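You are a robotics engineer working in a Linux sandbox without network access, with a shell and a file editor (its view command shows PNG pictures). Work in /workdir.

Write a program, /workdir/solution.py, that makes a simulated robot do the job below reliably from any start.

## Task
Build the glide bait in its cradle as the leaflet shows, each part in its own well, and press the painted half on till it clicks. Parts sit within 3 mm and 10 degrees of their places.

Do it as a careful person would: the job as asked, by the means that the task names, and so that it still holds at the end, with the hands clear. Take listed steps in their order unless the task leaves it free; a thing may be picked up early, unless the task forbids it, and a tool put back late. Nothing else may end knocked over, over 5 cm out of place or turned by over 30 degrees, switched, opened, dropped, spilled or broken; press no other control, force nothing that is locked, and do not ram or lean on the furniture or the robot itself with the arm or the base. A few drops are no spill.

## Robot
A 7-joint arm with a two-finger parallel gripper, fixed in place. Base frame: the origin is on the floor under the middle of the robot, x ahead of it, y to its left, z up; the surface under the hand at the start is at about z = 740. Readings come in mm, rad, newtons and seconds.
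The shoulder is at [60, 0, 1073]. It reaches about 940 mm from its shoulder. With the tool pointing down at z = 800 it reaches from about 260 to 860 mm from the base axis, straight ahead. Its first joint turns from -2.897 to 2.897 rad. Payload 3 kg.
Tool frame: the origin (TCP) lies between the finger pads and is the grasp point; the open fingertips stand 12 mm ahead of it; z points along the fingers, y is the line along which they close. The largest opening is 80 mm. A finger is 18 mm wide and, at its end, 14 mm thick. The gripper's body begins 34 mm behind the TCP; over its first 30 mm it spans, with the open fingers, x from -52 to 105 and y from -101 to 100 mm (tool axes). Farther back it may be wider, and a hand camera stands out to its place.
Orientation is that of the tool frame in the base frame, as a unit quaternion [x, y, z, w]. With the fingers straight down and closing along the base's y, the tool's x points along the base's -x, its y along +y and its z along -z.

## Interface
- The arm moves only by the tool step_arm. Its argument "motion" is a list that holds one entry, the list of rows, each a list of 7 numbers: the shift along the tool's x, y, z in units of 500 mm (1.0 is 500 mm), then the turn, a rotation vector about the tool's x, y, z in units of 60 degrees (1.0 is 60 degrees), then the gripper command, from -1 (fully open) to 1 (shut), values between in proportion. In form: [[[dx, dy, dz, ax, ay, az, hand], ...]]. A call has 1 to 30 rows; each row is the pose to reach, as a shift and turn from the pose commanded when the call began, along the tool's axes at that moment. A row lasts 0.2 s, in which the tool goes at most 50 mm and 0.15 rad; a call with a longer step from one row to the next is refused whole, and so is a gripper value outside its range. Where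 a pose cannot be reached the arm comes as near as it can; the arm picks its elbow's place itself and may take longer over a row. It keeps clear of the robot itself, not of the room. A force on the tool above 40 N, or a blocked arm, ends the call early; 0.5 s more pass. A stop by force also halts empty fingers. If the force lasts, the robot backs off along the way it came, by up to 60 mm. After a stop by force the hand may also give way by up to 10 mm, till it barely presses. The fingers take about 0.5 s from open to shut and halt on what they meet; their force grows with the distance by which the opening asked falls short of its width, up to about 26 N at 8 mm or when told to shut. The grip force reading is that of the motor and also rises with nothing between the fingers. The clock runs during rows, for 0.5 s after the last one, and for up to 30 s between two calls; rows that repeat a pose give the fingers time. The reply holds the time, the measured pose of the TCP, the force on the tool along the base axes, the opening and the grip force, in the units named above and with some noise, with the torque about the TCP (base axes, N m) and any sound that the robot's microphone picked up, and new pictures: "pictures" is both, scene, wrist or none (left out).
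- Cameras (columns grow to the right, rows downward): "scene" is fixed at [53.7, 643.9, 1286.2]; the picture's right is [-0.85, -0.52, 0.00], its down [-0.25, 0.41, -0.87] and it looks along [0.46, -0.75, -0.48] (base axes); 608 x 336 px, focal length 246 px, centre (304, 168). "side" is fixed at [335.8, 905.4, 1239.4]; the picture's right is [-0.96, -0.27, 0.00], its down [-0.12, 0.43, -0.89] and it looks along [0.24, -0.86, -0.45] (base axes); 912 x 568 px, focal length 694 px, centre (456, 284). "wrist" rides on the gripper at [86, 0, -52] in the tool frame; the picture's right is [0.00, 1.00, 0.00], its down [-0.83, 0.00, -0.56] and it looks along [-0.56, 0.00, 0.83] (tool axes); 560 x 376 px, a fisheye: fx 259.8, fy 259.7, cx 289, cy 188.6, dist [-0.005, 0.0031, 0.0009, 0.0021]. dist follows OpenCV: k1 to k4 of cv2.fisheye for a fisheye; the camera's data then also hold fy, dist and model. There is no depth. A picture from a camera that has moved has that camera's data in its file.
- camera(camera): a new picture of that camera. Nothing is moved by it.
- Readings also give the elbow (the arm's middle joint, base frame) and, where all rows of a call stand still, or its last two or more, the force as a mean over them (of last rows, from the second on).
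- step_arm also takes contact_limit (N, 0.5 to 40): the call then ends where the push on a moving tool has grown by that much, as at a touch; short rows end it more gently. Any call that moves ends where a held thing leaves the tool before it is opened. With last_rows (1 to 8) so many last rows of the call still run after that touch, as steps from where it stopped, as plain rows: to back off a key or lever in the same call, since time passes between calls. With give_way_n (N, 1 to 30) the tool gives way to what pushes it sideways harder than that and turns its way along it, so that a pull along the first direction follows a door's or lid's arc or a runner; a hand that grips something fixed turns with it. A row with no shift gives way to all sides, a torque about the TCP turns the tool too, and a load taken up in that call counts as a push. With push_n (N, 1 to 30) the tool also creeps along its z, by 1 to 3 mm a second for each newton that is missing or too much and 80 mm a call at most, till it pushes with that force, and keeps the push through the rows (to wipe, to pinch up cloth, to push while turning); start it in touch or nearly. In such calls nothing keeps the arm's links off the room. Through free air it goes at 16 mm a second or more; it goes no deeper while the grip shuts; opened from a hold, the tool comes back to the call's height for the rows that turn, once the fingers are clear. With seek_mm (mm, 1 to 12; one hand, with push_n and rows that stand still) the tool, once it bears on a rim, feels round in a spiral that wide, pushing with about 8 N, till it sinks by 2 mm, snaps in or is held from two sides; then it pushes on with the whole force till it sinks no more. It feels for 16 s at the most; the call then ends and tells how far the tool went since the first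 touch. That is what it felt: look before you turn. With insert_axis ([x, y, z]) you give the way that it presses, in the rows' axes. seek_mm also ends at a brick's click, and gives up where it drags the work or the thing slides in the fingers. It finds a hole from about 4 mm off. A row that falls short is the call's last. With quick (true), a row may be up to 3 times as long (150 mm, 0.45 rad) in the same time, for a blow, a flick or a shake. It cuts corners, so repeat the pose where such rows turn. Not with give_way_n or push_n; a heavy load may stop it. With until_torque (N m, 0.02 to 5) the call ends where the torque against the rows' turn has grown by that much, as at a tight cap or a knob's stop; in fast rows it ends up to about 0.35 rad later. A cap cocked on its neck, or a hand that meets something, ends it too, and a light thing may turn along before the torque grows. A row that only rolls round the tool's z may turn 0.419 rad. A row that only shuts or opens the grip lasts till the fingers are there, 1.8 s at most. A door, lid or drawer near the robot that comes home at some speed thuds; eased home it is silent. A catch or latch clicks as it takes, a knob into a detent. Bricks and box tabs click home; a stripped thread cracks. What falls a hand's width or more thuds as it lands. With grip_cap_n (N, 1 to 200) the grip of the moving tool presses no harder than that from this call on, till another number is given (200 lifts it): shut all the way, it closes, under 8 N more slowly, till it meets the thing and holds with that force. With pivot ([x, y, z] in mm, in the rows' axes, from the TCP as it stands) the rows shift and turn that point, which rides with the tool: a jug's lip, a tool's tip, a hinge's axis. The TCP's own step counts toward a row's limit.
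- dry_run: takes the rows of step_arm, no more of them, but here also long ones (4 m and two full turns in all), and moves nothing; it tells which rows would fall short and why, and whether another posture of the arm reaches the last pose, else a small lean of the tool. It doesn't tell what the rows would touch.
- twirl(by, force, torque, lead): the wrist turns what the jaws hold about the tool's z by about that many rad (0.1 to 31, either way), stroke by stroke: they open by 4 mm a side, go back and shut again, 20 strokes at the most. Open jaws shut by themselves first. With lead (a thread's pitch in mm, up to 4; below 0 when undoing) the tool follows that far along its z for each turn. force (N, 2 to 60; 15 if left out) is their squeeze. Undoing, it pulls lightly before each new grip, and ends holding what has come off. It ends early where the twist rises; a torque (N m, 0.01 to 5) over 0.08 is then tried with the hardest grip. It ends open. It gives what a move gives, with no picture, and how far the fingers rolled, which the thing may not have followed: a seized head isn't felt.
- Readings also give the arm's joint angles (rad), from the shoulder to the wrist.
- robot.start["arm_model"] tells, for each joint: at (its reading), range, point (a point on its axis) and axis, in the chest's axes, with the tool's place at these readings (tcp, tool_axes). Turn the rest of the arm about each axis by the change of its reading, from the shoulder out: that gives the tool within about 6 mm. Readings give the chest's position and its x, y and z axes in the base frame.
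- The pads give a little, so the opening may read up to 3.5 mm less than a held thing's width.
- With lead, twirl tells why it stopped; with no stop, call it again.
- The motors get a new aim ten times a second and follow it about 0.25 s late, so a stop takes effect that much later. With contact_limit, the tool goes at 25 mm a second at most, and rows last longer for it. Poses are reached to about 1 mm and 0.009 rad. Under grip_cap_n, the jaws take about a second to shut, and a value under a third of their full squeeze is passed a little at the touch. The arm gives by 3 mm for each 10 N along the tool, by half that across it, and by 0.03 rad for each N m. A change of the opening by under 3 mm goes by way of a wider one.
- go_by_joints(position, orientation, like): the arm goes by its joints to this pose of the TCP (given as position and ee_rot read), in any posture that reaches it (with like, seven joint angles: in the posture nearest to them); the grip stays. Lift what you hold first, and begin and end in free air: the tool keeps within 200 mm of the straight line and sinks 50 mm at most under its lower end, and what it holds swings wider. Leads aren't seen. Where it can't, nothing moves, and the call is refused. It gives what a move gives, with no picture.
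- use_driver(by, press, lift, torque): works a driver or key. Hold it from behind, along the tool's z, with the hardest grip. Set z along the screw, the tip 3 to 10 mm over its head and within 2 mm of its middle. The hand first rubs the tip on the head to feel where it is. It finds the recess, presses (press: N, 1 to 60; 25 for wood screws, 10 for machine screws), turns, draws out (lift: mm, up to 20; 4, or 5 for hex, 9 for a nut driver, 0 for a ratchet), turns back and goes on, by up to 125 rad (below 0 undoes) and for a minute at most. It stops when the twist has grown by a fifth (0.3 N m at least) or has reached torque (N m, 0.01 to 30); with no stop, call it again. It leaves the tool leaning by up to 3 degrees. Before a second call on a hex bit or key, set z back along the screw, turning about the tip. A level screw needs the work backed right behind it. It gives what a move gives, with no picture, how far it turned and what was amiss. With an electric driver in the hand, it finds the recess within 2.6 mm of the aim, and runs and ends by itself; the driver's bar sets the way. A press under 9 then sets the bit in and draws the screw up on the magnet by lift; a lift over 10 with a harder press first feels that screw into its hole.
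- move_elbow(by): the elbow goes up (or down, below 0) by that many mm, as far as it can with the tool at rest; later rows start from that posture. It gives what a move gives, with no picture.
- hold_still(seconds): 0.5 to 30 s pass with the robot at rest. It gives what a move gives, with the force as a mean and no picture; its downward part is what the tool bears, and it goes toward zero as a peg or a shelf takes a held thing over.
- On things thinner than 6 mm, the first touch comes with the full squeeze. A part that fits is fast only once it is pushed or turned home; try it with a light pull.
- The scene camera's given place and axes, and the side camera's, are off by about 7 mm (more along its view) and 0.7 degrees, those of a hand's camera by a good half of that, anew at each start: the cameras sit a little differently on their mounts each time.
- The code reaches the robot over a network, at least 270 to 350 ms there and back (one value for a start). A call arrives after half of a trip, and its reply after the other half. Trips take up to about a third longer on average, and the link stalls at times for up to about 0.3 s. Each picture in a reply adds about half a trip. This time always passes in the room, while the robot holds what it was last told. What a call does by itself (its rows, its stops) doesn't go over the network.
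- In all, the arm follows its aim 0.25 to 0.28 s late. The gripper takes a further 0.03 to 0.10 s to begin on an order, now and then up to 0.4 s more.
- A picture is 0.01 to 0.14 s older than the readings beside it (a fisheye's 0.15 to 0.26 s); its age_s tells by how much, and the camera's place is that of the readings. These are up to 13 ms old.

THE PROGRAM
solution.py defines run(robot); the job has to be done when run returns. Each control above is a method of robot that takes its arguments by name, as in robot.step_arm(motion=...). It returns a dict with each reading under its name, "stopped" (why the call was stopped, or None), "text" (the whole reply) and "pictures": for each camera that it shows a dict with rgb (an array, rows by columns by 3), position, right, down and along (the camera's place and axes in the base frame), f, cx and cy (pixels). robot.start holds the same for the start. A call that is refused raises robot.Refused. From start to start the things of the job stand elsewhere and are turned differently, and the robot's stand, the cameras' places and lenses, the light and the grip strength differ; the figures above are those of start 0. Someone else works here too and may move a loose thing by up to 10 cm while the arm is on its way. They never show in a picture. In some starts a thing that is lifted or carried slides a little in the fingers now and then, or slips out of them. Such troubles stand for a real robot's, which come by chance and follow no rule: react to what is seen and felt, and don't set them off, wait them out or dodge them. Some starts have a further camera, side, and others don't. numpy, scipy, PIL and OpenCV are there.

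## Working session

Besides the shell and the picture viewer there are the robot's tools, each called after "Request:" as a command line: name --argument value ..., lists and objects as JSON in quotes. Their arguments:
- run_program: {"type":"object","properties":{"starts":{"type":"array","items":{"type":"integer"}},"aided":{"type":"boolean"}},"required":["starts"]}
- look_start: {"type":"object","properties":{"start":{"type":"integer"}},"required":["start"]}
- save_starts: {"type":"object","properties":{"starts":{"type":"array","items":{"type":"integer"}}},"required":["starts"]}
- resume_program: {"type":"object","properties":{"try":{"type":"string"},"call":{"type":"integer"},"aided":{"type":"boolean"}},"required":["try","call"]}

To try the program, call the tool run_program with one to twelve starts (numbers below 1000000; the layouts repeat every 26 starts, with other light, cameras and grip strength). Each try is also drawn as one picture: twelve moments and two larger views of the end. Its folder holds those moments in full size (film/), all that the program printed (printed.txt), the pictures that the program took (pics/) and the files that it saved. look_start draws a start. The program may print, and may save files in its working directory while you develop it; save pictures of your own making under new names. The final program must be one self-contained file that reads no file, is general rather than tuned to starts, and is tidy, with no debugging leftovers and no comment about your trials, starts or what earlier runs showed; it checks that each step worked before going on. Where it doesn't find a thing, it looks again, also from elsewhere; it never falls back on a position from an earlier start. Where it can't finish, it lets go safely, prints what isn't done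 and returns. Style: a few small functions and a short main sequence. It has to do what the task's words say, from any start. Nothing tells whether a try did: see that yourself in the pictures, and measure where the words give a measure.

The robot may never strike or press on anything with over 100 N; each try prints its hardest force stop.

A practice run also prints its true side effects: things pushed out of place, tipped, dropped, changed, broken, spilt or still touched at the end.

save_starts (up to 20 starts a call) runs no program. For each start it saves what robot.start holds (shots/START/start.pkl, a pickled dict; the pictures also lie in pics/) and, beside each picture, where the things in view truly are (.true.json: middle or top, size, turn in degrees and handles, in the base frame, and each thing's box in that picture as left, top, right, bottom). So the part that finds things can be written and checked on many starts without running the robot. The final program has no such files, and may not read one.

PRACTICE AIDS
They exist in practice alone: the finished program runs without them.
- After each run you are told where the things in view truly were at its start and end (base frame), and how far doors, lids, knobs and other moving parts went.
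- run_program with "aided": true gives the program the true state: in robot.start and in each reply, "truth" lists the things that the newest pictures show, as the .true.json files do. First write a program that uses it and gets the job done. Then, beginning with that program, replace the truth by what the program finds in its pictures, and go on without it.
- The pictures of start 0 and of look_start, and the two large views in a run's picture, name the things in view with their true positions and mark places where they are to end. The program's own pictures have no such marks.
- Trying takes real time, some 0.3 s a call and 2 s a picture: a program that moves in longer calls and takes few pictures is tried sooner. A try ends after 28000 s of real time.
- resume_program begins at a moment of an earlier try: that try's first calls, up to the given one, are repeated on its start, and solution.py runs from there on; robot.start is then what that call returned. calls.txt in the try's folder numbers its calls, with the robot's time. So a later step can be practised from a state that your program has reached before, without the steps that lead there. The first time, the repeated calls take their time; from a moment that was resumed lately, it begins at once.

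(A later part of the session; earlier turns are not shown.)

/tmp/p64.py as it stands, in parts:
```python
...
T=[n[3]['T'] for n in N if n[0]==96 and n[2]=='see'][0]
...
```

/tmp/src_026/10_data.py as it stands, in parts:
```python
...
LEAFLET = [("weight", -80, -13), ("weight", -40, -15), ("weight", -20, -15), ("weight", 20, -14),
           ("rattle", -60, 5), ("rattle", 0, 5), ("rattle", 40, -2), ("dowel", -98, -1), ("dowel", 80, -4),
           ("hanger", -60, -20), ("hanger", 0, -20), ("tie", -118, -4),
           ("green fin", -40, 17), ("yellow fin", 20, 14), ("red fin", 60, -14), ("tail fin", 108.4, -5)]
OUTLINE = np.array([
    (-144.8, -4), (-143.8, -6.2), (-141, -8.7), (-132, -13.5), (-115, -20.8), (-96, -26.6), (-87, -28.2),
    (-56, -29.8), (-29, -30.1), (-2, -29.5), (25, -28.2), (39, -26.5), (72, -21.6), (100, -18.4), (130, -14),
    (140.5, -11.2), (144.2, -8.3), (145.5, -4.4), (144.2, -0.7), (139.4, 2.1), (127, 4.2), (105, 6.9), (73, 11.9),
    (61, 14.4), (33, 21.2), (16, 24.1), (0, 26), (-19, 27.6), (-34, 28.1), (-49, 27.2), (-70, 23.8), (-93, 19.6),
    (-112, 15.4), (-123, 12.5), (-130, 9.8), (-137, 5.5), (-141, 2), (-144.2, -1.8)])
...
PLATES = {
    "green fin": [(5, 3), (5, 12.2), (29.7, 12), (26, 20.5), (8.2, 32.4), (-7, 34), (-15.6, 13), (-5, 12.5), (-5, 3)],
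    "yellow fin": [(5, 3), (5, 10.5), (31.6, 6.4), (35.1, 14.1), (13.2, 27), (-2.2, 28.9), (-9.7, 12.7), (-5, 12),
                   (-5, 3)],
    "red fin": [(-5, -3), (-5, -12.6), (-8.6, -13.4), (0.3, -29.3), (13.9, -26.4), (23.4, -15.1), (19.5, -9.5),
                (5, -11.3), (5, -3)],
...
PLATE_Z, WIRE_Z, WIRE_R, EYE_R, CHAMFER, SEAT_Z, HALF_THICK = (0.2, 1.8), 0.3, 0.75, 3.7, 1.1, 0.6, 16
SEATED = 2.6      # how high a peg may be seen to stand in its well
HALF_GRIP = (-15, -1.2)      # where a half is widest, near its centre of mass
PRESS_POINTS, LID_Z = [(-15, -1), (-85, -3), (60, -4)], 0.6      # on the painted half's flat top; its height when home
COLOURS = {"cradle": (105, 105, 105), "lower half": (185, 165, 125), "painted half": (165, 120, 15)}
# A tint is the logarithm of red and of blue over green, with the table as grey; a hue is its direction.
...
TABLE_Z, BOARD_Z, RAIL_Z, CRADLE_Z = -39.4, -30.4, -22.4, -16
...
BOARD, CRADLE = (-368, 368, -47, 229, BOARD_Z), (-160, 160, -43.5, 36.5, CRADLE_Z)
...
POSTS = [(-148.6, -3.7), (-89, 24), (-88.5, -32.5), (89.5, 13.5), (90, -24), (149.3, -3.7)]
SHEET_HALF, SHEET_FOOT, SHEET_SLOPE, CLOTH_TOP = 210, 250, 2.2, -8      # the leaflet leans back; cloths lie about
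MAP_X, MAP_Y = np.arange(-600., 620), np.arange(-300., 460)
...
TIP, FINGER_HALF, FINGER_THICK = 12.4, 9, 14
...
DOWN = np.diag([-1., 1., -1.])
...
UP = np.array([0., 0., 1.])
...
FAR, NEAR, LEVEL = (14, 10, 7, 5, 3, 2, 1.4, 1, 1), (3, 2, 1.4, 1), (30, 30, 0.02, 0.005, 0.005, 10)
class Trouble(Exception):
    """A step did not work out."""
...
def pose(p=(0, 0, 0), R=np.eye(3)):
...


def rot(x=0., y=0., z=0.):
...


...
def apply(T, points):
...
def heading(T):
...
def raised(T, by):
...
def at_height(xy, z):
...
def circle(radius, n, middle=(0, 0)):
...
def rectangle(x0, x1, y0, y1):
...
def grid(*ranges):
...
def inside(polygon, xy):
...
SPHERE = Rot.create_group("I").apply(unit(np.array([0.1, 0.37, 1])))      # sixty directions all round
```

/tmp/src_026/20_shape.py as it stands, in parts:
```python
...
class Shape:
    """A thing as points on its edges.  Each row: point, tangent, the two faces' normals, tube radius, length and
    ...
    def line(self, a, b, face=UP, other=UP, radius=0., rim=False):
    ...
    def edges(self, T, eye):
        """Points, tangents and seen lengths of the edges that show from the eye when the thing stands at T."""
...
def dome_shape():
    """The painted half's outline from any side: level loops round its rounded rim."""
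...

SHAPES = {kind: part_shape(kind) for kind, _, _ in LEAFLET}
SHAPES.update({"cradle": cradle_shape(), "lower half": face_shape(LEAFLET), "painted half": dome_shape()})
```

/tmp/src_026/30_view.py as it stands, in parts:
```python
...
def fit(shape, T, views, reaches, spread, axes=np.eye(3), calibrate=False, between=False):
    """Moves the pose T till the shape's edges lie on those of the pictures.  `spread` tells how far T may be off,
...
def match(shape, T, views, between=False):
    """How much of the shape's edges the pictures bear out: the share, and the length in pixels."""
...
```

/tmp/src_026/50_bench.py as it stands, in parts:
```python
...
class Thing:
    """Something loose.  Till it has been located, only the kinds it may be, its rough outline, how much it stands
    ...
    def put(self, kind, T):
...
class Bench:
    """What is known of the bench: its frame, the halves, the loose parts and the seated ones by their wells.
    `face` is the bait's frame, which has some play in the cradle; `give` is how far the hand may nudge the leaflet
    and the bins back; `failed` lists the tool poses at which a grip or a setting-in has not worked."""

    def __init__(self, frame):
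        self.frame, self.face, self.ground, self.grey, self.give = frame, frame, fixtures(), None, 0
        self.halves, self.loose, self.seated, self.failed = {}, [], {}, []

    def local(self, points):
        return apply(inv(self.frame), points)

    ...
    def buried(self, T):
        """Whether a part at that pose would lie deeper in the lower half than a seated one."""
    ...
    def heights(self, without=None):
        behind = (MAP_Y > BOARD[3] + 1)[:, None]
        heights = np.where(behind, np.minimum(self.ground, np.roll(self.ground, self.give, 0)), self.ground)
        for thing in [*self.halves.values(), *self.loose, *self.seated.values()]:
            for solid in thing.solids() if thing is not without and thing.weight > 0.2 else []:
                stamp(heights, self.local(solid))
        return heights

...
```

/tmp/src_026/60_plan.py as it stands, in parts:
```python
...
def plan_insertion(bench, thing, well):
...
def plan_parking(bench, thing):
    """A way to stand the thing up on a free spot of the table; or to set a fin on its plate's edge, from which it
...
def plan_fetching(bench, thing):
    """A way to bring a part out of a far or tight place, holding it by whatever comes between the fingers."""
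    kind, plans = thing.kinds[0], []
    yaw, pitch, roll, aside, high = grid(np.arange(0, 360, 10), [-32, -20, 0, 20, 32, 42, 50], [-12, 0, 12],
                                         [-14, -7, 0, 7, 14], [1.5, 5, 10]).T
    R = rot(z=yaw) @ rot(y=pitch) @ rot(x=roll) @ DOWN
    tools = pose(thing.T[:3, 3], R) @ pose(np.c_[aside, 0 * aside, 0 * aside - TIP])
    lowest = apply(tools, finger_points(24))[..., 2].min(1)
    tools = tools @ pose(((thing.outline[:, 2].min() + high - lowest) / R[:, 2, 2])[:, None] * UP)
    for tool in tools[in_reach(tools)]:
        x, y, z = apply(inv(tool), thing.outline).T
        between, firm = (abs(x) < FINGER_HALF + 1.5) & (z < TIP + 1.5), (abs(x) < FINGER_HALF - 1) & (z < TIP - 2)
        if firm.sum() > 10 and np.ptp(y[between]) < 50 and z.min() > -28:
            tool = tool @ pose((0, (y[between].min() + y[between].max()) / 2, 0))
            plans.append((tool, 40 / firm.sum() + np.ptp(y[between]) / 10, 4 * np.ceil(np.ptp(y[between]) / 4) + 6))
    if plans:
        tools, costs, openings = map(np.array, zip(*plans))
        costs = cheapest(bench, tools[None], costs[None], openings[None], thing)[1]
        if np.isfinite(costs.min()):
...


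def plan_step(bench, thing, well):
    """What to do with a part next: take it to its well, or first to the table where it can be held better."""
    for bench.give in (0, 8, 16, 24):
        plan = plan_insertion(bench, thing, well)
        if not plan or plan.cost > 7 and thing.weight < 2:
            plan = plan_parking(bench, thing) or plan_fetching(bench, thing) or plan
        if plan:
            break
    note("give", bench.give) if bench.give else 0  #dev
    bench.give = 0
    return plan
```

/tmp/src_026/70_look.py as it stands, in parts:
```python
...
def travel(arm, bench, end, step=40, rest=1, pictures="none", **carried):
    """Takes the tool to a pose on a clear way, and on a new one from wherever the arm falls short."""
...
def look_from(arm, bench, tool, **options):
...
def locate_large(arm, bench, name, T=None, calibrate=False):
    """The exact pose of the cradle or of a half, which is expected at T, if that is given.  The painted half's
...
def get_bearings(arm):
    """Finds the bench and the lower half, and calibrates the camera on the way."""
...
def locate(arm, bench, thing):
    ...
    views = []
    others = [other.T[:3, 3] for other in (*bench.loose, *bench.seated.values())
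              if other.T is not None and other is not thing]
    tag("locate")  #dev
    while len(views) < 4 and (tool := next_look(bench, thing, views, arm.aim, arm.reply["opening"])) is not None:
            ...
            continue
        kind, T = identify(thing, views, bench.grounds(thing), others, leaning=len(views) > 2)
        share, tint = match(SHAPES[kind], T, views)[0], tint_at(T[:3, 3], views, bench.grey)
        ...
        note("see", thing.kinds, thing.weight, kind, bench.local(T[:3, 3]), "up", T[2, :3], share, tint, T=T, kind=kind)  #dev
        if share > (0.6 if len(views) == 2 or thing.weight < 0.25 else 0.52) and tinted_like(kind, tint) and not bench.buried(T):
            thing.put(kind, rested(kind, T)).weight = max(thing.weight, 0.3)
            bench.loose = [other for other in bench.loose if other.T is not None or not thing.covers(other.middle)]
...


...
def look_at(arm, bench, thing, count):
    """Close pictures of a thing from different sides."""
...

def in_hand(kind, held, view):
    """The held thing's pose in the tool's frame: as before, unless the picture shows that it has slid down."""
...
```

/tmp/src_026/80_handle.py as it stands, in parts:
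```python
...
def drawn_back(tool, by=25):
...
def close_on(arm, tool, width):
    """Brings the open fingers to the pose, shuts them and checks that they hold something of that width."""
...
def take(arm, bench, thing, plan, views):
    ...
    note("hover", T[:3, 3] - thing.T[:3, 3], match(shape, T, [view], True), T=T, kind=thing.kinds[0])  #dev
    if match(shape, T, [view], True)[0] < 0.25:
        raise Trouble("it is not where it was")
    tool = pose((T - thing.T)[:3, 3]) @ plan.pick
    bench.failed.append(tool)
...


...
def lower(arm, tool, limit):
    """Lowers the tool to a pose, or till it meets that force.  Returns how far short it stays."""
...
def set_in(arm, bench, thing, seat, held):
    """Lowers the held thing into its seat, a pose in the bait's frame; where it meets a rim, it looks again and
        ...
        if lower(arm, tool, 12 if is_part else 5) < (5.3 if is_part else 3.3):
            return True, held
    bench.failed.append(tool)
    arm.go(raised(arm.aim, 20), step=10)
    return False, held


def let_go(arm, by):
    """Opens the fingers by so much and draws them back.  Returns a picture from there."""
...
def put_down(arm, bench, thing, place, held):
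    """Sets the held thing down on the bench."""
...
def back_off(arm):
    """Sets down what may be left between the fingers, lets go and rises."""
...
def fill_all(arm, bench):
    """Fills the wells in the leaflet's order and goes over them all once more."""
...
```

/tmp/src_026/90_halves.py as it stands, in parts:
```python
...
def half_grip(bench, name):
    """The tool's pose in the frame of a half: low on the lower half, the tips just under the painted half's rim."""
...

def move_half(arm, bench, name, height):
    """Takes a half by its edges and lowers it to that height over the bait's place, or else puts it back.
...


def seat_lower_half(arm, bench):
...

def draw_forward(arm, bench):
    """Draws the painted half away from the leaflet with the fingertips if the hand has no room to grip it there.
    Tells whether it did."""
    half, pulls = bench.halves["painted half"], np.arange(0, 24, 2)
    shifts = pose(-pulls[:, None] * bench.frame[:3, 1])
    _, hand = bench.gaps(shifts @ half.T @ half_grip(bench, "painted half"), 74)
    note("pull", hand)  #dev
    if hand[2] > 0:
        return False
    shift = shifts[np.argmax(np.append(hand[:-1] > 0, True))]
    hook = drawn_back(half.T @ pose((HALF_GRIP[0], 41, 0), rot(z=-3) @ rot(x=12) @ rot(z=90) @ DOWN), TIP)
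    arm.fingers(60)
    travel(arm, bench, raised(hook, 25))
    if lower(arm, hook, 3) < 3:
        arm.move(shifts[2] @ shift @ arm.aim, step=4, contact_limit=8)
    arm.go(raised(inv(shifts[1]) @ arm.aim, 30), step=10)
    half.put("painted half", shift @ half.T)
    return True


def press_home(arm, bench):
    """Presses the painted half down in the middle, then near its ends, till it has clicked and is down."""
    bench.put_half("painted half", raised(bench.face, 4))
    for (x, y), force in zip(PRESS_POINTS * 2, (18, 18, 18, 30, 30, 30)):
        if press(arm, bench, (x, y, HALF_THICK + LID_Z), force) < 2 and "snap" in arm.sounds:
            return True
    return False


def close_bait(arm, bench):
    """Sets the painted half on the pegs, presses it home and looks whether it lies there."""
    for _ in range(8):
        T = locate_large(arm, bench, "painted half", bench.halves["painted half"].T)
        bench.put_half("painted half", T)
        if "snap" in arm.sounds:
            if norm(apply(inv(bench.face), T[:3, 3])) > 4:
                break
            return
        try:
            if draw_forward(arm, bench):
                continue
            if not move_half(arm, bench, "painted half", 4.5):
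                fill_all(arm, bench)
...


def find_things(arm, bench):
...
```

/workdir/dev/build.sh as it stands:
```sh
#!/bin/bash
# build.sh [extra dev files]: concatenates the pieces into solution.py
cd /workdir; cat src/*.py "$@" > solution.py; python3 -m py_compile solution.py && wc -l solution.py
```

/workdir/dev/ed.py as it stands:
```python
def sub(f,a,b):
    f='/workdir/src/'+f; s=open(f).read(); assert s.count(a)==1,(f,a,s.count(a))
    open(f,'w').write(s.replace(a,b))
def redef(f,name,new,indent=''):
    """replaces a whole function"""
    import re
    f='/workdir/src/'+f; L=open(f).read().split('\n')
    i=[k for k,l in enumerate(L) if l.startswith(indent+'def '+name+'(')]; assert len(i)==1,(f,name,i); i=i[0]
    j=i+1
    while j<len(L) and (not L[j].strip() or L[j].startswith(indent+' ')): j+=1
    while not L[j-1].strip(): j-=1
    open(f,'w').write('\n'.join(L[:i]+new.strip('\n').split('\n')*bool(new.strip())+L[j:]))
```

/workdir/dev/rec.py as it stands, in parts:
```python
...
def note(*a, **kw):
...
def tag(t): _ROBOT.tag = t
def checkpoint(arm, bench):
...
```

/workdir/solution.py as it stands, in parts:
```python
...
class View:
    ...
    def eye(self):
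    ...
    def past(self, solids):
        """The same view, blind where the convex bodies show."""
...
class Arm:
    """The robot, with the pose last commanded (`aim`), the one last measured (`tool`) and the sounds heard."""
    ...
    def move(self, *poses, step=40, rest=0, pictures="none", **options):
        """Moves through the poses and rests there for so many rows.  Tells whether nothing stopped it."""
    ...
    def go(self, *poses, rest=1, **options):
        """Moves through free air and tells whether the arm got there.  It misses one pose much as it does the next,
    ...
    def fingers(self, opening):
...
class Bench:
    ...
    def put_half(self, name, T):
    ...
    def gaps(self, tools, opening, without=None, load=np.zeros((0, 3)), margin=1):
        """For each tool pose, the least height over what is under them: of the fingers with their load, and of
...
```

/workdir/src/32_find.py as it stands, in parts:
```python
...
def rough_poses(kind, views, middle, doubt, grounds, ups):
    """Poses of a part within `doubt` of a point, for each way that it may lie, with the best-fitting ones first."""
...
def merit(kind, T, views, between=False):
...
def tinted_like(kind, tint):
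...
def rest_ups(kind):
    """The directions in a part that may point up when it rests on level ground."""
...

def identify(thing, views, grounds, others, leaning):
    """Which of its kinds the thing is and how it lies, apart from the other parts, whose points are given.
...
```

```bash
cd /workdir; python3 - <<'E'
exec(open('/workdir/dev/ed.py').read())
# --- possible poses
redef('50_bench.py','buried','''
    def possible(self, thing, kind, T):
        """Whether a part could lie at that pose: not inside the ground, the lower half or another part."""
        points, peg = self.local(apply(T, SHAPES[kind].points)), apply(inv(self.face), T[:3, 3])
        sunk = (points[:, 2] < TABLE_Z - 3) | (peg[2] < -1.5) & inside(OUTLINE, peg[None])
        for *box, top in (BOARD, CRADLE):
            sunk |= (points[:, 2] < top - 3) & inside(rectangle(*np.add(box, (5, -5, 5, -5))), points)
        others = [other for other in (*self.loose, *self.seated.values()) if other.T is not None and other is not thing]
        return not sunk.any() and all(norm((T - other.T)[:2, 3]) > 6 for other in others)
''','    ')
redef('32_find.py','identify','''
def identify(bench, thing, views, leaning):
    """Which of its kinds the thing is and how it lies.  With `leaning` it need not rest on level ground."""
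    found, grounds = [], bench.grounds(thing)
    for kind in thing.kinds:
        rough = rough_poses(kind, views, thing.middle, thing.doubt, grounds, rest_ups(kind))[:10]
        if leaning:
            middle = thing.middle if thing.doubt <= 6 else Thing([], None).put(kind, rough[0]).middle
            ups = SPHERE[(SPHERE @ rest_ups(kind).T).max(1) > (-0.25 if kind in PLATES else 0.6)]
            rough += rough_poses(kind, views, middle, 6, grounds, ups)[:10]
        found += [(kind, fit(SHAPES[kind], T, views, NEAR, (10, 10, 10, 20, 20, 20))) for T in rough]
    return max(found, key=lambda item: (bench.possible(thing, *item), merit(*item, views)))
''')
sub('70_look.py','''    others = [other.T[:3, 3] for other in (*bench.loose, *bench.seated.values())
              if other.T is not None and other is not thing]
''','')
sub('70_look.py','identify(thing, views, bench.grounds(thing), others, leaning=len(views) > 2)','identify(bench, thing, views, leaning=len(views) > 2)')
sub('70_look.py','''        if share > (0.6 if len(views) == 2 or thing.weight < 0.25 else 0.52) and tinted_like(kind, tint) and not bench.buried(T):
''','''        enough = 0.6 if len(views) == 2 or thing.weight < 0.25 else 0.52
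        if share > enough and tinted_like(kind, tint) and bench.possible(thing, kind, T):
''')
# --- hover check
sub('80_handle.py','''    if match(shape, T, [view], True)[0] < 0.25:
        raise Trouble("it is not where it was")
''','''    if match(shape, T, [view], True)[0] < 0.25 and all(norm(T[:3, 3] - point) > 3 for point in bench.unseen):
        bench.unseen.append(T[:3, 3])
        raise Trouble("it does not show between the fingers")
''')
sub('50_bench.py','''    and the bins back; `failed` lists the tool poses at which a grip or a setting-in has not worked."""''',
'''    and the bins back; `failed` lists the tool poses at which a grip or a setting-in has not worked, and `unseen` the
    points at which a part did not show before its grip: if it is found there again, it was only hidden."""''')
sub('50_bench.py','self.halves, self.loose, self.seated, self.failed = {}, [], {}, []','self.halves, self.loose, self.seated, self.failed, self.unseen = {}, [], {}, [], []')
# --- planning
sub('50_bench.py','if thing is not without and thing.weight > 0.2 else []','if thing is not without and thing.weight > (0.29 if self.give else 0.2) else []')
sub('60_plan.py','''            plans.append((tool, 40 / firm.sum() + np.ptp(y[between]) / 10, 4 * np.ceil(np.ptp(y[between]) / 4) + 6))
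''','''            width, deep = np.ptp(y[between]), firm & (abs(x) < FINGER_HALF - 4)
            on_edge = not deep.any() or np.ptp(y[deep]) < width - 0.4
            plans.append((tool, 40 / firm.sum() + width / 10 + 5 * on_edge, 4 * np.ceil(width / 4) + 6))
''')
sub('60_plan.py','[-14, -7, 0, 7, 14], [1.5, 5, 10]).T','[-14, -8, -4, 0, 4, 8, 14], [1.5, 5, 10]).T')
redef('60_plan.py','plan_step','''
def plan_step(bench, thing, well):
    """What to do with a part next: take it to its well, or first to the table where it can be held better."""
    plans = []
    for bench.give in (0, 8, 16, 24):
        plan = plan_insertion(bench, thing, well)
        if not plan or plan.cost > 7 and thing.weight < 2:
            plan = plan_parking(bench, thing) or plan_fetching(bench, thing) or plan
        plans += [plan._replace(cost=plan.cost + bench.give / 4)] if plan else []
        note("give", bench.give, plan and plan.cost) if bench.give else 0  #dev
        if plan and (plan.width or plan.cost < 9):
            break
    bench.give = 0
    return min(plans, key=lambda plan: plan.cost, default=None)
''')
E
sed -i 's/identify(th,views,b.grounds(th),\[\],len(views)>2)/identify(b,th,views,len(views)>2)/; s/,W\[:3\]):/):/' /tmp/v3.py; python3 /tmp/v3.py; sed -i '$d' /tmp/p64.py; sed -i 's/^for loose in/show("step",plan_step(b,th,w))\nfor loose in/' /tmp/p64.py; time python3 /tmp/p64.py; grep -h " plan .*None" runs/02*/notes.txt | cut -c1-140
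```

```text
[-39.4 -30.4] tie [327.27 -51.44 -20.29] [0.46 0.02 0.89] (np.float64(0.8053148634232686), np.float64(1012.2094371972805)) 2.3924238681793213
[-39.4 -30.4] tie [329.86 -51.2  -24.49] [0.24 0.96 0.12] (np.float64(0.4265589913376074), np.float64(888.3058264216288)) 1.789297342300415
[-39.4 -30.4] tie [327.3  -51.44 -20.39] [0.46 0.01 0.89] (np.float64(0.8089855889439633), np.float64(836.9194398039515)) 1.861316442489624
[-39.4 -30.4] tie [327.61 -51.31 -20.61] [0.45 0.02 0.89] (np.float64(0.7594375124398448), np.float64(946.0380946395965)) 1.9194540977478027
[('weight', array([292., 119., -21.]), 0.16), ('weight', array([318., 126., -21.]), 0.31), ('rattle', array([145., 198., -21.]), 0.07), ('rattle', array([317., 206., -21.]), 0.69), ('rattle', array([102., 209., -21.]), 0.04), ('weight', array([266., 246., -30.]), 0.23), ('weight', array([235., 250., -30.]), 0.52), ('weight', array([219., 268., -30.]), 0.19), ('weight', array([253., 300., -30.]), 0.06), ('weight', array([225., 307., -30.]), 0.06)]
step (np.float64(5.6), np.int64(12), np.float64(20.0), 25, array([ 0. ,  0. , 14.4]))
give 0
ins None
park None
fetch (np.float64(13.3), None, np.float64(18.0), 34, array([ 0. , -1.4, 18.9]))
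give 8
ins (np.float64(3.6), np.int64(12), np.float64(20.0), 25, array([ 0. ,  0. , 14.4]))
park (np.float64(2.0), np.int64(12), np.float64(20.0), 25, array([ 0. ,  0. , 13.4]))
fetch (np.float64(2.9), None, np.float64(18.0), 20, array([ 0. , -0. , 16.7]))
give 16
ins (np.float64(2.8), np.int64(12), np.float64(20.0), 15, array([ 0. , -0. , 14.4]))
park (np.float64(1.7), np.int64(12), np.float64(20.0), 20, array([-2. , -0. , 13.4]))
fetch (np.float64(2.8), None, np.float64(18.0), 20, array([ 0. , -0. , 16.7]))
give 0
ins (np.float64(5.8), np.int64(12), np.float64(20.0), 30, array([-2. , -0. , 15.4]))
park (np.float64(3.2), np.int64(12), np.float64(20.0), 30, array([-2. ,  0. , 14.4]))
fetch (np.float64(4.1), None, np.float64(18.0), 32, array([ 4. , -0. , 16.7]))
give 8
ins (np.float64(3.6), np.int64(12), np.float64(20.0), 25, array([ 0. ,  0. , 14.4]))
park (np.float64(2.0), np.int64(12), np.float64(20.0), 25, array([ 0. ,  0. , 13.4]))
fetch (np.float64(2.9), None, np.float64(18.0), 20, array([ 0. , -0. , 16.7]))
give 16
ins (np.float64(2.8), np.int64(12), np.float64(20.0), 15, array([ 0. , -0. , 14.4]))
park (np.float64(1.7), np.int64(12), np.float64(20.0), 20, array([-2. , -0. , 13.4]))
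fetch (np.float64(2.8), None, np.float64(18.0), 20, array([ 0. , -0. , 16.7]))
151 t466 plan (weight 20 -14) park 5.88 None 18.00 lean 33.95 33.95 grip [-10.    2.2  15.9]
240 t800 plan (green fin -40 17) park 7.23 None 38.00 lean 32.00 32.00 grip [26.6  4.3  6.7]
203 t759 plan (tie -118 -4) park 5.46 None 22.00 lean 32.00 32.00 grip [ 0.7 13.3 -8.3]
81 t302 plan (weight -20 -15) park 3.99 None 22.00 lean 20.00 20.00 grip [10.2  1.3  3.6]
241 t792 plan (green fin -40 17) park 5.64 None 22.00 lean 33.95 33.95 grip [ 2.7  0.8 15.8]
188 t579 plan (hanger -60 -20) park 3.22 None 18.00 lean 23.20 23.20 grip [ 2.2  1.5 15.7]
331 t1022 plan (red fin 60 -14) park 5.98 None 26.00 lean 33.95 33.95 grip [-1.5 -1.1 16.1]
263 t828 plan (hanger 0 -20) park 2.73 None 22.00 lean 20.00 20.00 grip [ 2.4  3.1 10.7]
323 t1143 plan (dowel -98 -1) park 4.97 None 14.00 lean 12.00 12.00 grip [ 0.1  2.3 18.9]
99 t370 plan (weight 20 -14) park 3.06 None 18.00 lean 12.00 12.00 grip [-1.2  0.4 13.9]
108 t414 plan (weight 20 -14) park 2.85 None 18.00 lean 12.00 12.00 grip [ 1.   0.8 13.9]
118 t473 plan (weight 20 -14) park 2.81 None 18.00 lean 12.00 12.00 grip [ 1.   0.8 13.9]
127 t519 plan (weight 20 -14) park 2.86 None 18.00 lean 12.00 12.00 grip [-1.2  0.4 13.9]
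136 t581 plan (weight 20 -14) park 2.84 None 18.00 lean 12.00 12.00 grip [-1.2  0.5 13.9]
145 t622 plan (weight 20 -14) park 2.88 None 18.00 lean 12.00 12.00 grip [-1.3  0.1 13.9]
154 t670 plan (weight 20 -14) park 2.88 None 18.00 lean 12.00 12.00 grip [ 1.3  0.  13.9]
164 t729 plan (weight 20 -14) park 2.83 None 18.00 lean 12.00 12.00 grip [-0.7 -1.1 13.9]
174 t792 plan (weight 20 -14) park 2.79 None 18.00 lean 12.00 12.00 grip [ 0.7  1.  13.9]
185 t883 plan (weight 20 -14) park 2.98 None 18.00 lean 12.00 12.00 grip [-1.2  0.2 13.9]
196 t953 plan (weight 20 -14) park 2.90 None 18.00 lean 12.00 12.00 grip [-1.2  0.5 13.9]
206 t1009 plan (weight 20 -14) park 2.88 None 18.00 lean 12.00 12.00 grip [ 0.3  1.2 13.9]
216 t1085 plan (weight 20 -14) park 2.88 None 18.00 lean 12.00 12.00 grip [ 0.8 -1.  13.9]
226 t1158 plan (weight 20 -14) park 2.82 None 18.00 lean 12.00 12.00 grip [-1.2  0.4 13.9]
236 t1229 plan (weight 20 -14) park 2.85 None 18.00 lean 12.00 12.00 grip [-1.1 -0.6 13.9]
244 t1278 plan (weight 20 -14) park 3.00 None 18.00 lean 12.00 12.00 grip [-1.   0.7 13.9]
254 t1336 plan (weight 20 -14) park 2.96 None 18.00 lean 12.00 12.00 grip [-1.2  0.5 13.9]
265 t1422 plan (weight 20 -14) park 2.72 None 18.00 lean 12.00 12.00 grip [-0.9  0.9 13.9]
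276 t1503 plan (weight 20 -14) park 2.91 None 18.00 lean 12.00 12.00 grip [ 1.2 -0.3 13.9]
286 t1584 plan (weight 20 -14) park 2.86 None 18.00 lean 12.00 12.00 grip [ 1.3  0.  13.9]
96 t345 plan (weight 20 -14) park 6.92 None 18.00 lean 23.20 23.20 grip [-12.7  -4.4  15.9]
123 t468 plan (rattle -60 5) park 2.97 None 18.00 lean 12.00 12.00 grip [-1.2  0.4 13.9]
131 t497 plan (rattle -60 5) park 2.98 None 18.00 lean 12.00 12.00 grip [-1.3  0.2 13.9]
139 t526 plan (rattle -60 5) park 2.96 None 18.00 lean 12.00 12.00 grip [-1.1  0.5 13.9]
147 t556 plan (rattle -60 5) park 2.91 None 18.00 lean 12.00 12.00 grip [-1.1  0.6 13.9]
155 t585 plan (rattle -60 5) park 3.02 None 18.00 lean 12.00 12.00 grip [-1.2  0.5 13.9]
163 t614 plan (rattle -60 5) park 2.95 None 18.00 lean 12.00 12.00 grip [-1.1  0.5 13.9]
171 t642 plan (rattle -60 5) park 2.97 None 18.00 lean 12.00 12.00 grip [-1.3  0.1 13.9]
280 t883 plan (tail fin 108.40 -5) park 8.41 None 26.00 lean 42.00 42.00 grip [33.1  0.5 11.2]
252 t824 plan (dowel 80 -4) park 3.26 None 14.00 lean 12.00 12.00 grip [ 0.4  7.1 13.9]
260 t855 plan (dowel 80 -4) park 3.44 None 14.00 lean 12.00 12.00 grip [ 1.1  7.  13.9]
268 t884 plan (dowel 80 -4) park 3.37 None 14.00 lean 12.00 12.00 grip [ 0.6  7.1 13.9]
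276 t914 plan (dowel 80 -4) park 3.31 None 14.00 lean 12.00 12.00 grip [ 0.4  7.1 13.9]
284 t944 plan (dowel 80 -4) park 3.35 None 14.00 lean 12.00 12.00 grip [ 0.3  7.1 13.9]
292 t974 plan (dowel 80 -4) park 3.38 None 14.00 lean 12.00 12.00 grip [-0.5  7.1 13.9]
300 t1006 plan (dowel 80 -4) park 3.32 None 14.00 lean 12.00 12.00 grip [-0.1  7.1 13.9]
308 t1036 plan (dowel 80 -4) park 3.42 None 14.00 lean 12.00 12.00 grip [ 0.8  7.1 13.9]
316 t1065 plan (dowel 80 -4) park 3.46 None 14.00 lean 12.00 12.00 grip [-0.8  7.1 13.9]
324 t1094 plan (dowel 80 -4) park 3.50 None 14.00 lean 12.00 12.00 grip [ 1.6  6.9 13.9]
334 t1127 plan (dowel 80 -4) park 3.28 None 14.00 lean 12.00 12.00 grip [ 0.5  7.1 13.9]
342 t1160 plan (dowel 80 -4) park 3.33 None 14.00 lean 12.00 12.00 grip [-0.7  7.1 13.9]
350 t1190 plan (dowel 80 -4) park 3.36 None 14.00 lean 12.00 12.00 grip [ 0.1  7.1 13.9]
358 t1222 plan (dowel 80 -4) park 3.30 None 14.00 lean 12.00 12.00 grip [ 1.   7.  13.9]
366 t1252 plan (dowel 80 -4) park 3.31 None 14.00 lean 12.00 12.00 grip [ 0.1  7.1 13.9]
374 t1283 plan (dowel 80 -4) park 3.34 None 14.00 lean 12.00 12.00 grip [ 0.4  7.1 13.9]
382 t1313 plan (dowel 80 -4) park 3.49 None 14.00 lean 12.00 12.00 grip [-0.3  7.1 13.9]
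390 t1344 plan (dowel 80 -4) park 3.51 None 14.00 lean 12.00 12.00 grip [-0.5  7.1 13.9]
398 t1374 plan (dowel 80 -4) park 3.30 None 14.00 lean 12.00 12.00 grip [ 0.4  7.1 13.9]
406 t1403 plan (dowel 80 -4) park 3.38 None 14.00 lean 12.00 12.00 grip [-3.6  6.2 13.9]
real	0m14.039s
user	0m13.079s
sys	0m1.049s
```

```bash
cd /workdir; python3 - <<'E'
exec(open('/workdir/dev/ed.py').read())
sub('10_data.py','''HALF_GRIP = (-15, -1.2)      # where a half is widest, near its centre of mass
''','''HALF_GRIP = (-15, -1.2)      # where a half is widest, near its centre of mass
FISH_EYE, FISH_EYE_TILT, FISH_EYE_RINGS = (-119.85, 2.43, 14.65), (-8, -11), [(3, 2.5), (5.3, 4.4)]      # as painted
''')
sub('10_data.py','''SHEET_HALF, SHEET_FOOT''','''FRONT_RAILS = (0, 103, RAIL_Z)      # where a half rests on the rails behind the cradle
SHEET_HALF, SHEET_FOOT''')
sub('20_shape.py','''SHAPES = {kind''','''def fish_eye_shape():
    shape = Shape(1.2)
    for radii in FISH_EYE_RINGS:
        ring = apply(pose(FISH_EYE, rot(*FISH_EYE_TILT)), at_height(circle(1, 20) * radii, 0))
        for a, b in zip(ring, np.roll(ring, -1, 0)):
            shape.line(a, b)
    return shape


SHAPES = {kind''')
sub('20_shape.py','''"painted half": dome_shape()})''','''"painted half": dome_shape(),
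               "fish eye": fish_eye_shape()})''')
sub('70_look.py','''def in_hand(kind, held, view):''','''def locate_painted(arm, bench):
    """Locates the painted half anew.  Its outline is faint, so its head is put right by the painted eye."""
    half, shape = bench.halves["painted half"], SHAPES["fish eye"]
    T = half.put("painted half", locate_large(arm, bench, "painted half", half.T)).T
    views = look_at(arm, bench, Thing([], None).put("fish eye", T), 3)
    found = [fit(shape, T @ pose(start), views, (5, *NEAR), (5, 5, 5, 0.005, 0.005, 0.005))
             for start in grid([-4, 0, 4], [-2, 2], [-6, 0, 6])]
    best = max(found, key=lambda E: match(shape, E, views)[0])
    x, y, z = (inv(T) @ best)[:3, 3]
    note("eye", np.array([x, y, z]), match(shape, best, views))  #dev
    if len(views) > 1 and match(shape, best, views)[0] > 0.85:
        pitch, yaw = np.degrees(np.array([-z * (abs(z) > 2.5), y / 2]) / FISH_EYE[0])
        half.put("painted half", T @ pose((x, y / 2, 0), rot(y=pitch, z=yaw)))
    return half.T


def in_hand(kind, held, view):''')
sub('80_handle.py','''            return True, held
    bench.failed.append(tool)''','''            return True, held
        if not is_part:
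            arm.move(raised(arm.aim, 4), step=0.5)      # slowly, so that the parts under it stay in their wells
    bench.failed.append(tool)''')
redef('90_halves.py','move_half','''
def grasp_half(arm, half, tool):
    """Shuts the fingers on a half's edges.  Returns its pose in the tool's frame."""
    close_on(arm, tool, 58)
    held = inv(arm.tool) @ half.T
    held[1, 3] -= apply(held, (*HALF_GRIP, 0))[1]
    return held


def lift_across(arm, bench, place, held):
    """Takes the held half straight up and then over a place, clear of the pegs."""
    top = bench.face[2, 3] + 30
    arm.go(*[raised(T, top - T[2, 3]) @ inv(held) for T in (arm.aim @ held, place)], step=20)


def lay_aside(arm, bench, half, held):
    """Puts the held half on the rails behind the cradle."""
    place = bench.frame @ pose(FRONT_RAILS)
    lift_across(arm, bench, place, held)
    put_down(arm, bench, half, place, held)


def move_half(arm, bench, name, height):
    """Takes a half by its edges and lowers it to that height over the bait's place, or else lays it aside.
    Tells whether it got there."""
    half, shape, tool = bench.halves[name], SHAPES[name], bench.halves[name].T @ half_grip(bench, name)
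    arm.fingers(74)
    tag("half hover")  #dev
    view = look_from(arm, bench, drawn_back(tool, 35))
    T = fit(shape, half.T, [view], (5, *NEAR), (1, 1, 0.02, 0.005, 0.005, 0.3), between=True)
    note("half hover", apply(inv(half.T), T[:3, 3]), heading(inv(half.T) @ T), match(shape, T, [view], True))  #dev
    if match(shape, T, [view], True)[0] < 0.5 or norm((T - half.T)[:3, 3]) > 5:
        raise Trouble("it is not where it was")
    held = grasp_half(arm, half, tool)
    lift_across(arm, bench, bench.face, held)
    done, held = set_in(arm, bench, half, pose(height * UP), held)
    if done:
        half.put(name, arm.tool @ held)
        let_go(arm, 12)
    else:
        lay_aside(arm, bench, half, held)
    return done
''')
redef('90_halves.py','draw_forward','''
def draw_forward(arm, bench):
    """Draws the painted half away from the leaflet with the fingertips if the hand has no room to grip it there.
    Tells whether it did."""
    half, pulls = bench.halves["painted half"], np.arange(0, 24, 2)
    shifts = pose(-pulls[:, None] * bench.frame[:3, 1])
    _, hand = bench.gaps(shifts @ half.T @ half_grip(bench, "painted half"), 74)
    note("pull", hand)  #dev
    if hand[2] > 0:
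        return False
    shift = shifts[np.argmax(np.append(hand[:-1] > 0, True))]
    along = HALF_GRIP[0] + np.array([0, -7, 7, -14, 14, -21, 21])
    tips = apply(half.T, grid(along, [41], [0]))
    hooks = drawn_back(pose(tips, rot(z=heading(half.T) - 3) @ rot(x=12) @ rot(z=90) @ DOWN), TIP)
    over_rails = np.min([next(bench.gaps(S @ hooks, 60, half, margin=3)) for S in (pose(), shifts[2] @ shift)], 0)
    hook = hooks[np.minimum(over_rails, 0.5).argmax()]
    note("hook", over_rails)  #dev
    arm.fingers(60)
    travel(arm, bench, raised(hook, 25))
    if lower(arm, hook, 3) < 3 and not arm.move(shifts[2] @ shift @ arm.aim, step=4, contact_limit=8):
        arm.move(raised(arm.aim, 4), step=2)      # it is caught, and the fingers lift it free
    note("drawn", bench.local(arm.tool[:3, 3]) - bench.local(hook[:3, 3]))  #dev
    arm.go(raised(inv(shifts[1]) @ arm.aim, 30), step=10)
    half.put("painted half", shift @ half.T)
    return True


def tail_stays(arm, bench):
    """Whether the tail fin is still in its place under the painted half.  If not, that half is taken off again."""
    half, well = bench.halves["painted half"], LEAFLET[-1]
    cover = np.vstack([half.outline, half.outline - HALF_THICK * UP])
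    plate = Thing([], apply(bench.well(well), at_height(PLATES["tail fin"][1:-1], 0)))
    if seat_height(bench, well, [view.past([cover]) for view in look_at(arm, bench, plate, 2)]) < 10:
        return True
    tool = half.T @ half_grip(bench, "painted half")
    arm.fingers(74)
    travel(arm, bench, drawn_back(tool, 35))
    lay_aside(arm, bench, half, grasp_half(arm, half, tool))
    return False
''')
sub('90_halves.py','''    bench.put_half("painted half", raised(bench.face, 4))
''','')
sub('90_halves.py','''        T = locate_large(arm, bench, "painted half", bench.halves["painted half"].T)
        bench.put_half("painted half", T)
''','''        T = locate_painted(arm, bench)
''')
sub('90_halves.py','''            if not move_half(arm, bench, "painted half", 4.5):''','''            if not (move_half(arm, bench, "painted half", 4.5) and tail_stays(arm, bench)):''')
E
cat > dev/exp3.py <<'E'


def run(robot):
    global LEAFLET, seat_height
    arm = Arm(robot)
    bench = get_bearings(arm)
    seat_lower_half(arm, bench)
    find_things(arm, bench); checkpoint(arm, bench)
    LEAFLET[:] = [LEAFLET[0], LEAFLET[7], LEAFLET[-1]]
    fill_all(arm, bench)
    real, n = seat_height, [0]
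    def fake(bench, well, views):
        h = real(bench, well, views)
        if views[0].blind is not None and not n[0]:
            n[0] = 1
            return np.inf
        return h
    seat_height = fake
    close_bait(arm, bench)
    back_off(arm)
E
dev/build.sh dev/exp3.py dev/rec.py; python3 -c "import ast;ast.parse(open('solution.py').read())"
```

```text
1843 solution.py
```

```bash
cd /workdir; python3 - <<'E'
exec(open('/workdir/dev/ed.py').read())
sub('90_halves.py','''    place = bench.frame @ pose(FRONT_RAILS)
''','''    place = raised(bench.frame @ pose(FRONT_RAILS), HALF_THICK * (half.kinds == ["lower half"]))
''')
E
dev/build.sh dev/exp3.py dev/rec.py
```

```text
1843 solution.py
```

Request:
run_program --starts '[74,61]'

```text
start 74: the program ran to its end; ended at 742 s after 231 calls; force stops 0; side effects: none; picture: runs/029_start74/film.png
truly, at the start (base frame, mm): lower bait half middle [661.0, 49.0, 765.0], turned -90.0 degrees; grey lead weight middle [775.0, -156.0, 758.0], turned 77.0 degrees; grey lead weight middle [683.0, -163.0, 758.0], turned -70.0 degrees; grey lead weight middle [731.0, -184.0, 758.0], turned -43.0 degrees; grey lead weight middle [787.0, -299.0, 758.0], turned -90.0 degrees; brass rattle middle [604.0, -379.0, 749.0], turned 55.0 degrees; brass rattle middle [574.0, -170.0, 758.0], turned -144.0 degrees; brass rattle middle [778.0, -331.0, 749.0], turned 85.0 degrees; blue dowel middle [720.0, -374.0, 749.0], turned -82.0 degrees; blue dowel middle [574.0, -294.0, 758.0], turned 58.0 degrees; short hook hanger middle [494.0, -237.0, 752.0], turned 90.0 degrees; short hook hanger middle [526.0, -403.0, 749.0], turned 11.0 degrees; long line tie middle [734.0, -319.0, 758.0], turned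 92.0 degrees; green back fin middle [531.0, 329.0, 754.0], turned 89.0 degrees; yellow back fin middle [632.0, 294.0, 754.0], turned 151.0 degrees; red belly fin middle [510.0, 268.0, 750.0], turned -131.0 degrees
truly, at the end (base frame, mm): lower bait half middle [558.0, 50.0, 771.0], turned -89.0 degrees; grey lead weight middle [775.0, -156.0, 758.0], turned 77.0 degrees; grey lead weight middle [545.0, 130.0, 780.0], turned -18.0 degrees; grey lead weight middle [731.0, -184.0, 758.0], turned -43.0 degrees; grey lead weight middle [787.0, -299.0, 758.0], turned -90.0 degrees; brass rattle middle [604.0, -379.0, 749.0], turned 55.0 degrees; brass rattle middle [574.0, -170.0, 758.0], turned -144.0 degrees; brass rattle middle [778.0, -331.0, 749.0], turned 85.0 degrees; blue dowel middle [720.0, -374.0, 749.0], turned -82.0 degrees; blue dowel middle [557.0, 148.0, 780.0], turned 103.0 degrees; short hook hanger middle [526.0, -403.0, 749.0], turned 11.0 degrees; long line tie middle [734.0, -319.0, 758.0], turned 92.0 degrees; green back fin middle [531.0, 329.0, 754.0], turned 89.0 degrees; yellow back fin middle [632.0, 294.0, 754.0], turned 151.0 degrees; red belly fin middle [509.0, 268.0, 750.0], turned -130.0 degrees; orange tail fin middle [557.0, -93.0, 780.0], turned -88.0 degrees
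painted half: the fingers met something on their way
calls 231 pictures 140 cpu 96 wall 702 sim 741.9

start 61: the program ran to its end; ended at 644 s after 207 calls; force stops 0; side effects: none; picture: runs/029_start61/film.png
truly, at the start (base frame, mm): lower bait half middle [468.0, 537.0, 765.0], turned -45.0 degrees; grey lead weight middle [762.0, 255.0, 749.0], turned -111.0 degrees; grey lead weight middle [750.0, 321.0, 758.0], turned 45.0 degrees; grey lead weight middle [759.0, 189.0, 749.0], turned -27.0 degrees; grey lead weight middle [660.0, 155.0, 749.0], turned 98.0 degrees; brass rattle middle [661.0, 456.0, 758.0], turned -142.0 degrees; brass rattle middle [670.0, 494.0, 758.0], turned 179.0 degrees; brass rattle middle [742.0, 421.0, 758.0], turned 131.0 degrees; blue dowel middle [647.0, 377.0, 758.0], turned 106.0 degrees; short hook hanger middle [631.0, 319.0, 754.0], turned -137.0 degrees; short hook hanger middle [705.0, 378.0, 754.0], turned 140.0 degrees; long line tie middle [601.0, 173.0, 749.0], turned 113.0 degrees; green back fin middle [331.0, 744.0, 754.0], turned -179.0 degrees; yellow back fin middle [221.0, 640.0, 754.0], turned -59.0 degrees; red belly fin middle [186.0, 711.0, 754.0], turned -168.0 degrees; orange tail fin middle [232.0, 835.0, 751.0], turned 122.0 degrees
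truly, at the end (base frame, mm): lower bait half middle [395.0, 465.0, 771.0], turned -45.0 degrees; grey lead weight middle [762.0, 255.0, 749.0], turned -111.0 degrees; grey lead weight middle [330.0, 513.0, 780.0], turned 76.0 degrees; grey lead weight middle [759.0, 189.0, 749.0], turned -27.0 degrees; grey lead weight middle [660.0, 155.0, 749.0], turned 98.0 degrees; brass rattle middle [661.0, 456.0, 758.0], turned -142.0 degrees; brass rattle middle [670.0, 494.0, 758.0], turned 179.0 degrees; brass rattle middle [743.0, 421.0, 758.0], turned 131.0 degrees; blue dowel middle [647.0, 377.0, 758.0], turned 106.0 degrees; short hook hanger middle [631.0, 320.0, 754.0], turned -137.0 degrees; short hook hanger middle [705.0, 378.0, 754.0], turned 140.0 degrees; long line tie middle [601.0, 173.0, 749.0], turned 113.0 degrees; green back fin middle [331.0, 744.0, 754.0], turned -179.0 degrees; yellow back fin middle [221.0, 640.0, 754.0], turned -59.0 degrees; red belly fin middle [186.0, 711.0, 754.0], turned -168.0 degrees; orange tail fin middle [494.0, 361.0, 780.0], turned -45.0 degrees
calls 207 pictures 123 cpu 82 wall 617 sim 643.4
```

```bash
cd /workdir; for s in 74 61; do echo == $s; awk '/located painted/{n++} n>=2' runs/029_start$s/notes.txt | grep -vE " off | face " | tr -s ' '| sed 's/stopped in.*//' | cut -c1-125; done
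```

```text
== 74
114 t375 located painted half [-80.1 201.7 -23.4] [-5.7 -3.7 0.7] (0.85 0.54 0.80 0.52 0.57 0.49 0.65 0.49 0.80 0.54 0.49 0.4
117 t390 eye [ 0. -1.9 2.1] (0.98 365.55)
117 t390 pull [-58.7 -54.3 -49.9 -45.5 -41.1 -36.7 -32.3 -27.9 -23.5 -19.1 -14.7 -10.3]
117 t390 hook [-7.8 -8.2 0.7 -8.7 1.1 -9.1 1.6]
120 t400 lowered [0.15 0.14 0.59] (-0.10 -0.20 0.60) False
121 t402 drawn [ -0.4 -25.1 0.1]
127 t422 located painted half [-82.8 172.6 -26. ] [-6.6 -1.6 -9.2] (0.77 0.37 0.72 0.59 0.42 0.45 0.56 0.39 0.71 0.52 0.37 0.
130 t435 eye [-0.3 -1.4 1.9] (0.98 364.42)
130 t435 pull [-10.7 -6.3 -1.9 2.5 6.9 11.3 15.3 13.8 13.8 13.8 13.8 13.8]
130 t435 hook [-10.6 -10.8 -2.3 -11.1 -2.1 -11.3 -1.8]
133 t444 lowered [-0.5 0.6 2.1] (0.50 0.40 -0.70) True
134 t446 drawn [ -0.5 -10.6 2.3]
140 t465 located painted half [-84.2 162.9 -25.8] [ -6.9 -1.4 -14.4] (0.76 0.49 0.67 0.57 0.47 0.46 0.52 0.39 0.69 0.50 0.42 
143 t477 eye [-0.7 -2. 1.6] (0.97 361.99)
143 t477 pull [ 6.7 11.1 14.7 14.7 14.7 14.7 14.7 14.7 13.1 13.1 13.1 13.1]
145 t482 half hover [0.21 0.89 0. ] 0.02 (0.61 693.92)
146 t485 approach True [-0.3 -0. 3.6] (-1.60 -0.20 0.40)
146 t485 TROUBLE painted half the fingers met something on their way
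153 t508 located painted half [-84.4 162.1 -23.5] [ -7.6 -2.2 -14.9] (0.78 0.48 0.75 0.54 0.48 0.41 0.60 0.44 0.69 0.48 0.44 
156 t521 eye [-0.3 -2.3 1.1] (0.97 359.60)
156 t521 pull [ 7.6 11.6 11.6 11.6 11.6 11.6 11.6 11.6 9.9 9.9 9.9 9.9]
158 t527 half hover [ 1.3 1.6 -0. ] 0.09 (0.65 689.03)
159 t530 approach True [-0.3 0.1 2.4] (0.20 0.00 0.70)
160 t532 closed 56.70 58 (0.10 -1.00 1.30)
162 t538 in hand 3.12 0.32 0.66 56.70
164 t542 lowered [0.3 0.4 3.3] (0.30 -0.10 1.20) True
168 t550 seat tail fin 4.84 0.86
171 t557 approach False [ 0.43 0.45 -0.06] (0.30 -0.60 0.60)
172 t559 closed 55.10 58 (0.20 0.20 -0.10)
174 t564 in hand 7.36 0.09 0.63 55.10
175 t566 lowered [-0.1 0.1 3.3] (-0.40 1.10 1.50) True
181 t586 seat weight 5.48 0.82
181 t586 seat weight 5.47 0.82
183 t592 seat weight 0.77 0.70
183 t592 seat dowel 5.30 0.82
183 t592 seat dowel 4.61 0.80
185 t599 seat dowel 0.82 0.78
185 t599 seat tail fin 3.97 0.89
185 t599 seat tail fin 3.78 0.89
196 t629 seat tail fin 0.68 0.85
201 t648 located painted half [ 0.9 103.2 -22.4] [-0. -0. 0.53] (0.77 0.50 0.89 0.59 0.48 0.45 0.51 0.44 0.67 0.53 0.47 0.42)
204 t662 eye [-0.63 0.36 0.3 ] (0.99 368.64)
204 t662 pull [20.4 20.4 20.4 20.4 20.4 20.4 20.4 20.4 20.4 20.4 20.4 20.4]
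206 t669 half hover [ 0.64 -0.12 -0. ] -0.17 (0.73 707.28)
207 t672 approach False [-0.33 -0.32 -0.83] (-0.40 -0.20 -0.60)
208 t674 closed 56.30 58 (1.00 -0.40 -0.10)
210 t679 in hand 0.22 0.52 0.76 56.30
212 t682 lowered [-0.76 0.61 -0.58] (-1.00 0.60 -1.30) False
216 t691 seat tail fin 1.08 0.80
219 t702 HEARD snap
220 t704 pressed (-15 -1 16.60) -0.89 (-9.30 -2.00 20.50) None
226 t723 located painted half [ 0.34 -0.34 0.59] [ 0. -0. 0.48] (0.90 0.57 0.67 0.53 1.02 0.65 0.52 0.47 0.53 0.45 0.61 0.49)
229 t738 eye [-0.97 0.37 -0.1 ] (1.00 365.66)
== 61
117 t377 located painted half [ -3.5 194.7 -22.4] [-0. -0. -0.07] (0.84 0.50 0.90 0.62 0.54 0.51 0.69 0.51 0.85 0.52 0.46 0.4
120 t389 eye [ 2.9 -1.1 0.5] (0.91 387.45)
120 t389 pull [-15.6 -11.2 -6.8 -2.4 2. 6.4 10.8 15.2 19.6 24. 26.9 26.9]
120 t389 hook [ 6.1 -1.9 6.1 -1.9 6.1 -1.9 -1.9]
124 t401 lowered [ 0.8 1.1 -1.4] (0.10 -1.10 0.30) False
125 t403 drawn [ -0.1 -10.3 -0.6]
131 t422 located painted half [ -2.5 189.9 -22.4] [-0. -0. 0.19] (0.80 0.51 0.91 0.57 0.57 0.55 0.69 0.51 0.83 0.53 0.45 0.46
134 t433 eye [ 1.6 -0.9 0.4] (0.95 368.20)
134 t433 pull [-4.5 -0.1 4.3 8.7 13.1 17.5 21.9 26.3 26.9 26.9 26.9 26.9]
136 t439 half hover [ 0.44 -0.38 -0. ] -0.10 (0.82 694.71)
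137 t442 approach False [-1.2 0.4 -1. ] (-0.20 -1.00 -0.60)
138 t444 closed 56.50 58 (0.30 -0.30 -0.60)
140 t449 in hand 0.38 0.55 0.70 56.50
142 t453 lowered [-0.3 2.6 -1.3] (1.20 -2.40 0.60) False
146 t462 seat tail fin 0.92 0.87
149 t468 approach False [ 0.99 -0.56 -0.97] (0.30 0.20 -1.00)
150 t470 closed 56.40 58 (-0.10 0.20 1.00)
152 t475 in hand 2.67 0.23 0.60 56.40
153 t477 lowered [1.8 1.8 3.5] (0.90 0.80 0.10) True
159 t496 seat weight 0.55 0.74
159 t496 seat dowel 5.31 0.80
159 t496 seat dowel 5.35 0.80
161 t503 seat dowel 0.42 0.72
161 t503 seat tail fin 5.66 0.86
161 t503 seat tail fin 5.57 0.86
172 t533 seat tail fin 0.40 0.88
177 t551 located painted half [ -0.2 106.6 -22.4] [-0. -0. 0.13] (0.78 0.50 0.83 0.56 0.49 0.47 0.55 0.43 0.74 0.49 0.43 0.38
180 t565 eye [ 2.2 -1.7 0.6] (0.97 383.89)
180 t565 pull [20.4 20.4 20.4 20.4 20.4 20.4 20.4 20.4 20.4 20.4 20.4 20.4]
182 t572 half hover [ 0.73 -0.4 -0. ] -0.16 (0.71 699.47)
183 t575 approach False [ 1.6 -0.1 0.7] (-0.60 0.40 -0.70)
184 t576 closed 56.40 58 (0.20 -0.40 -0.40)
186 t582 in hand 0.52 0.54 0.72 56.40
188 t585 lowered [ 0.3 0.7 -1.6] (0.80 0.40 -0.70) False
192 t594 seat tail fin 4.46 0.89
195 t605 HEARD snap
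196 t606 pressed (-15 -1 16.60) -0.52 (-4.90 -7.70 23.70) None
202 t626 located painted half [-0.16 -0.83 0.59] [-0. -0. 0.53] (0.89 0.56 0.69 0.61 1.04 0.64 0.51 0.45 0.54 0.48 0.69 0.54)
205 t639 eye [-0.54 0.63 -0.09] (0.99 379.49)
```

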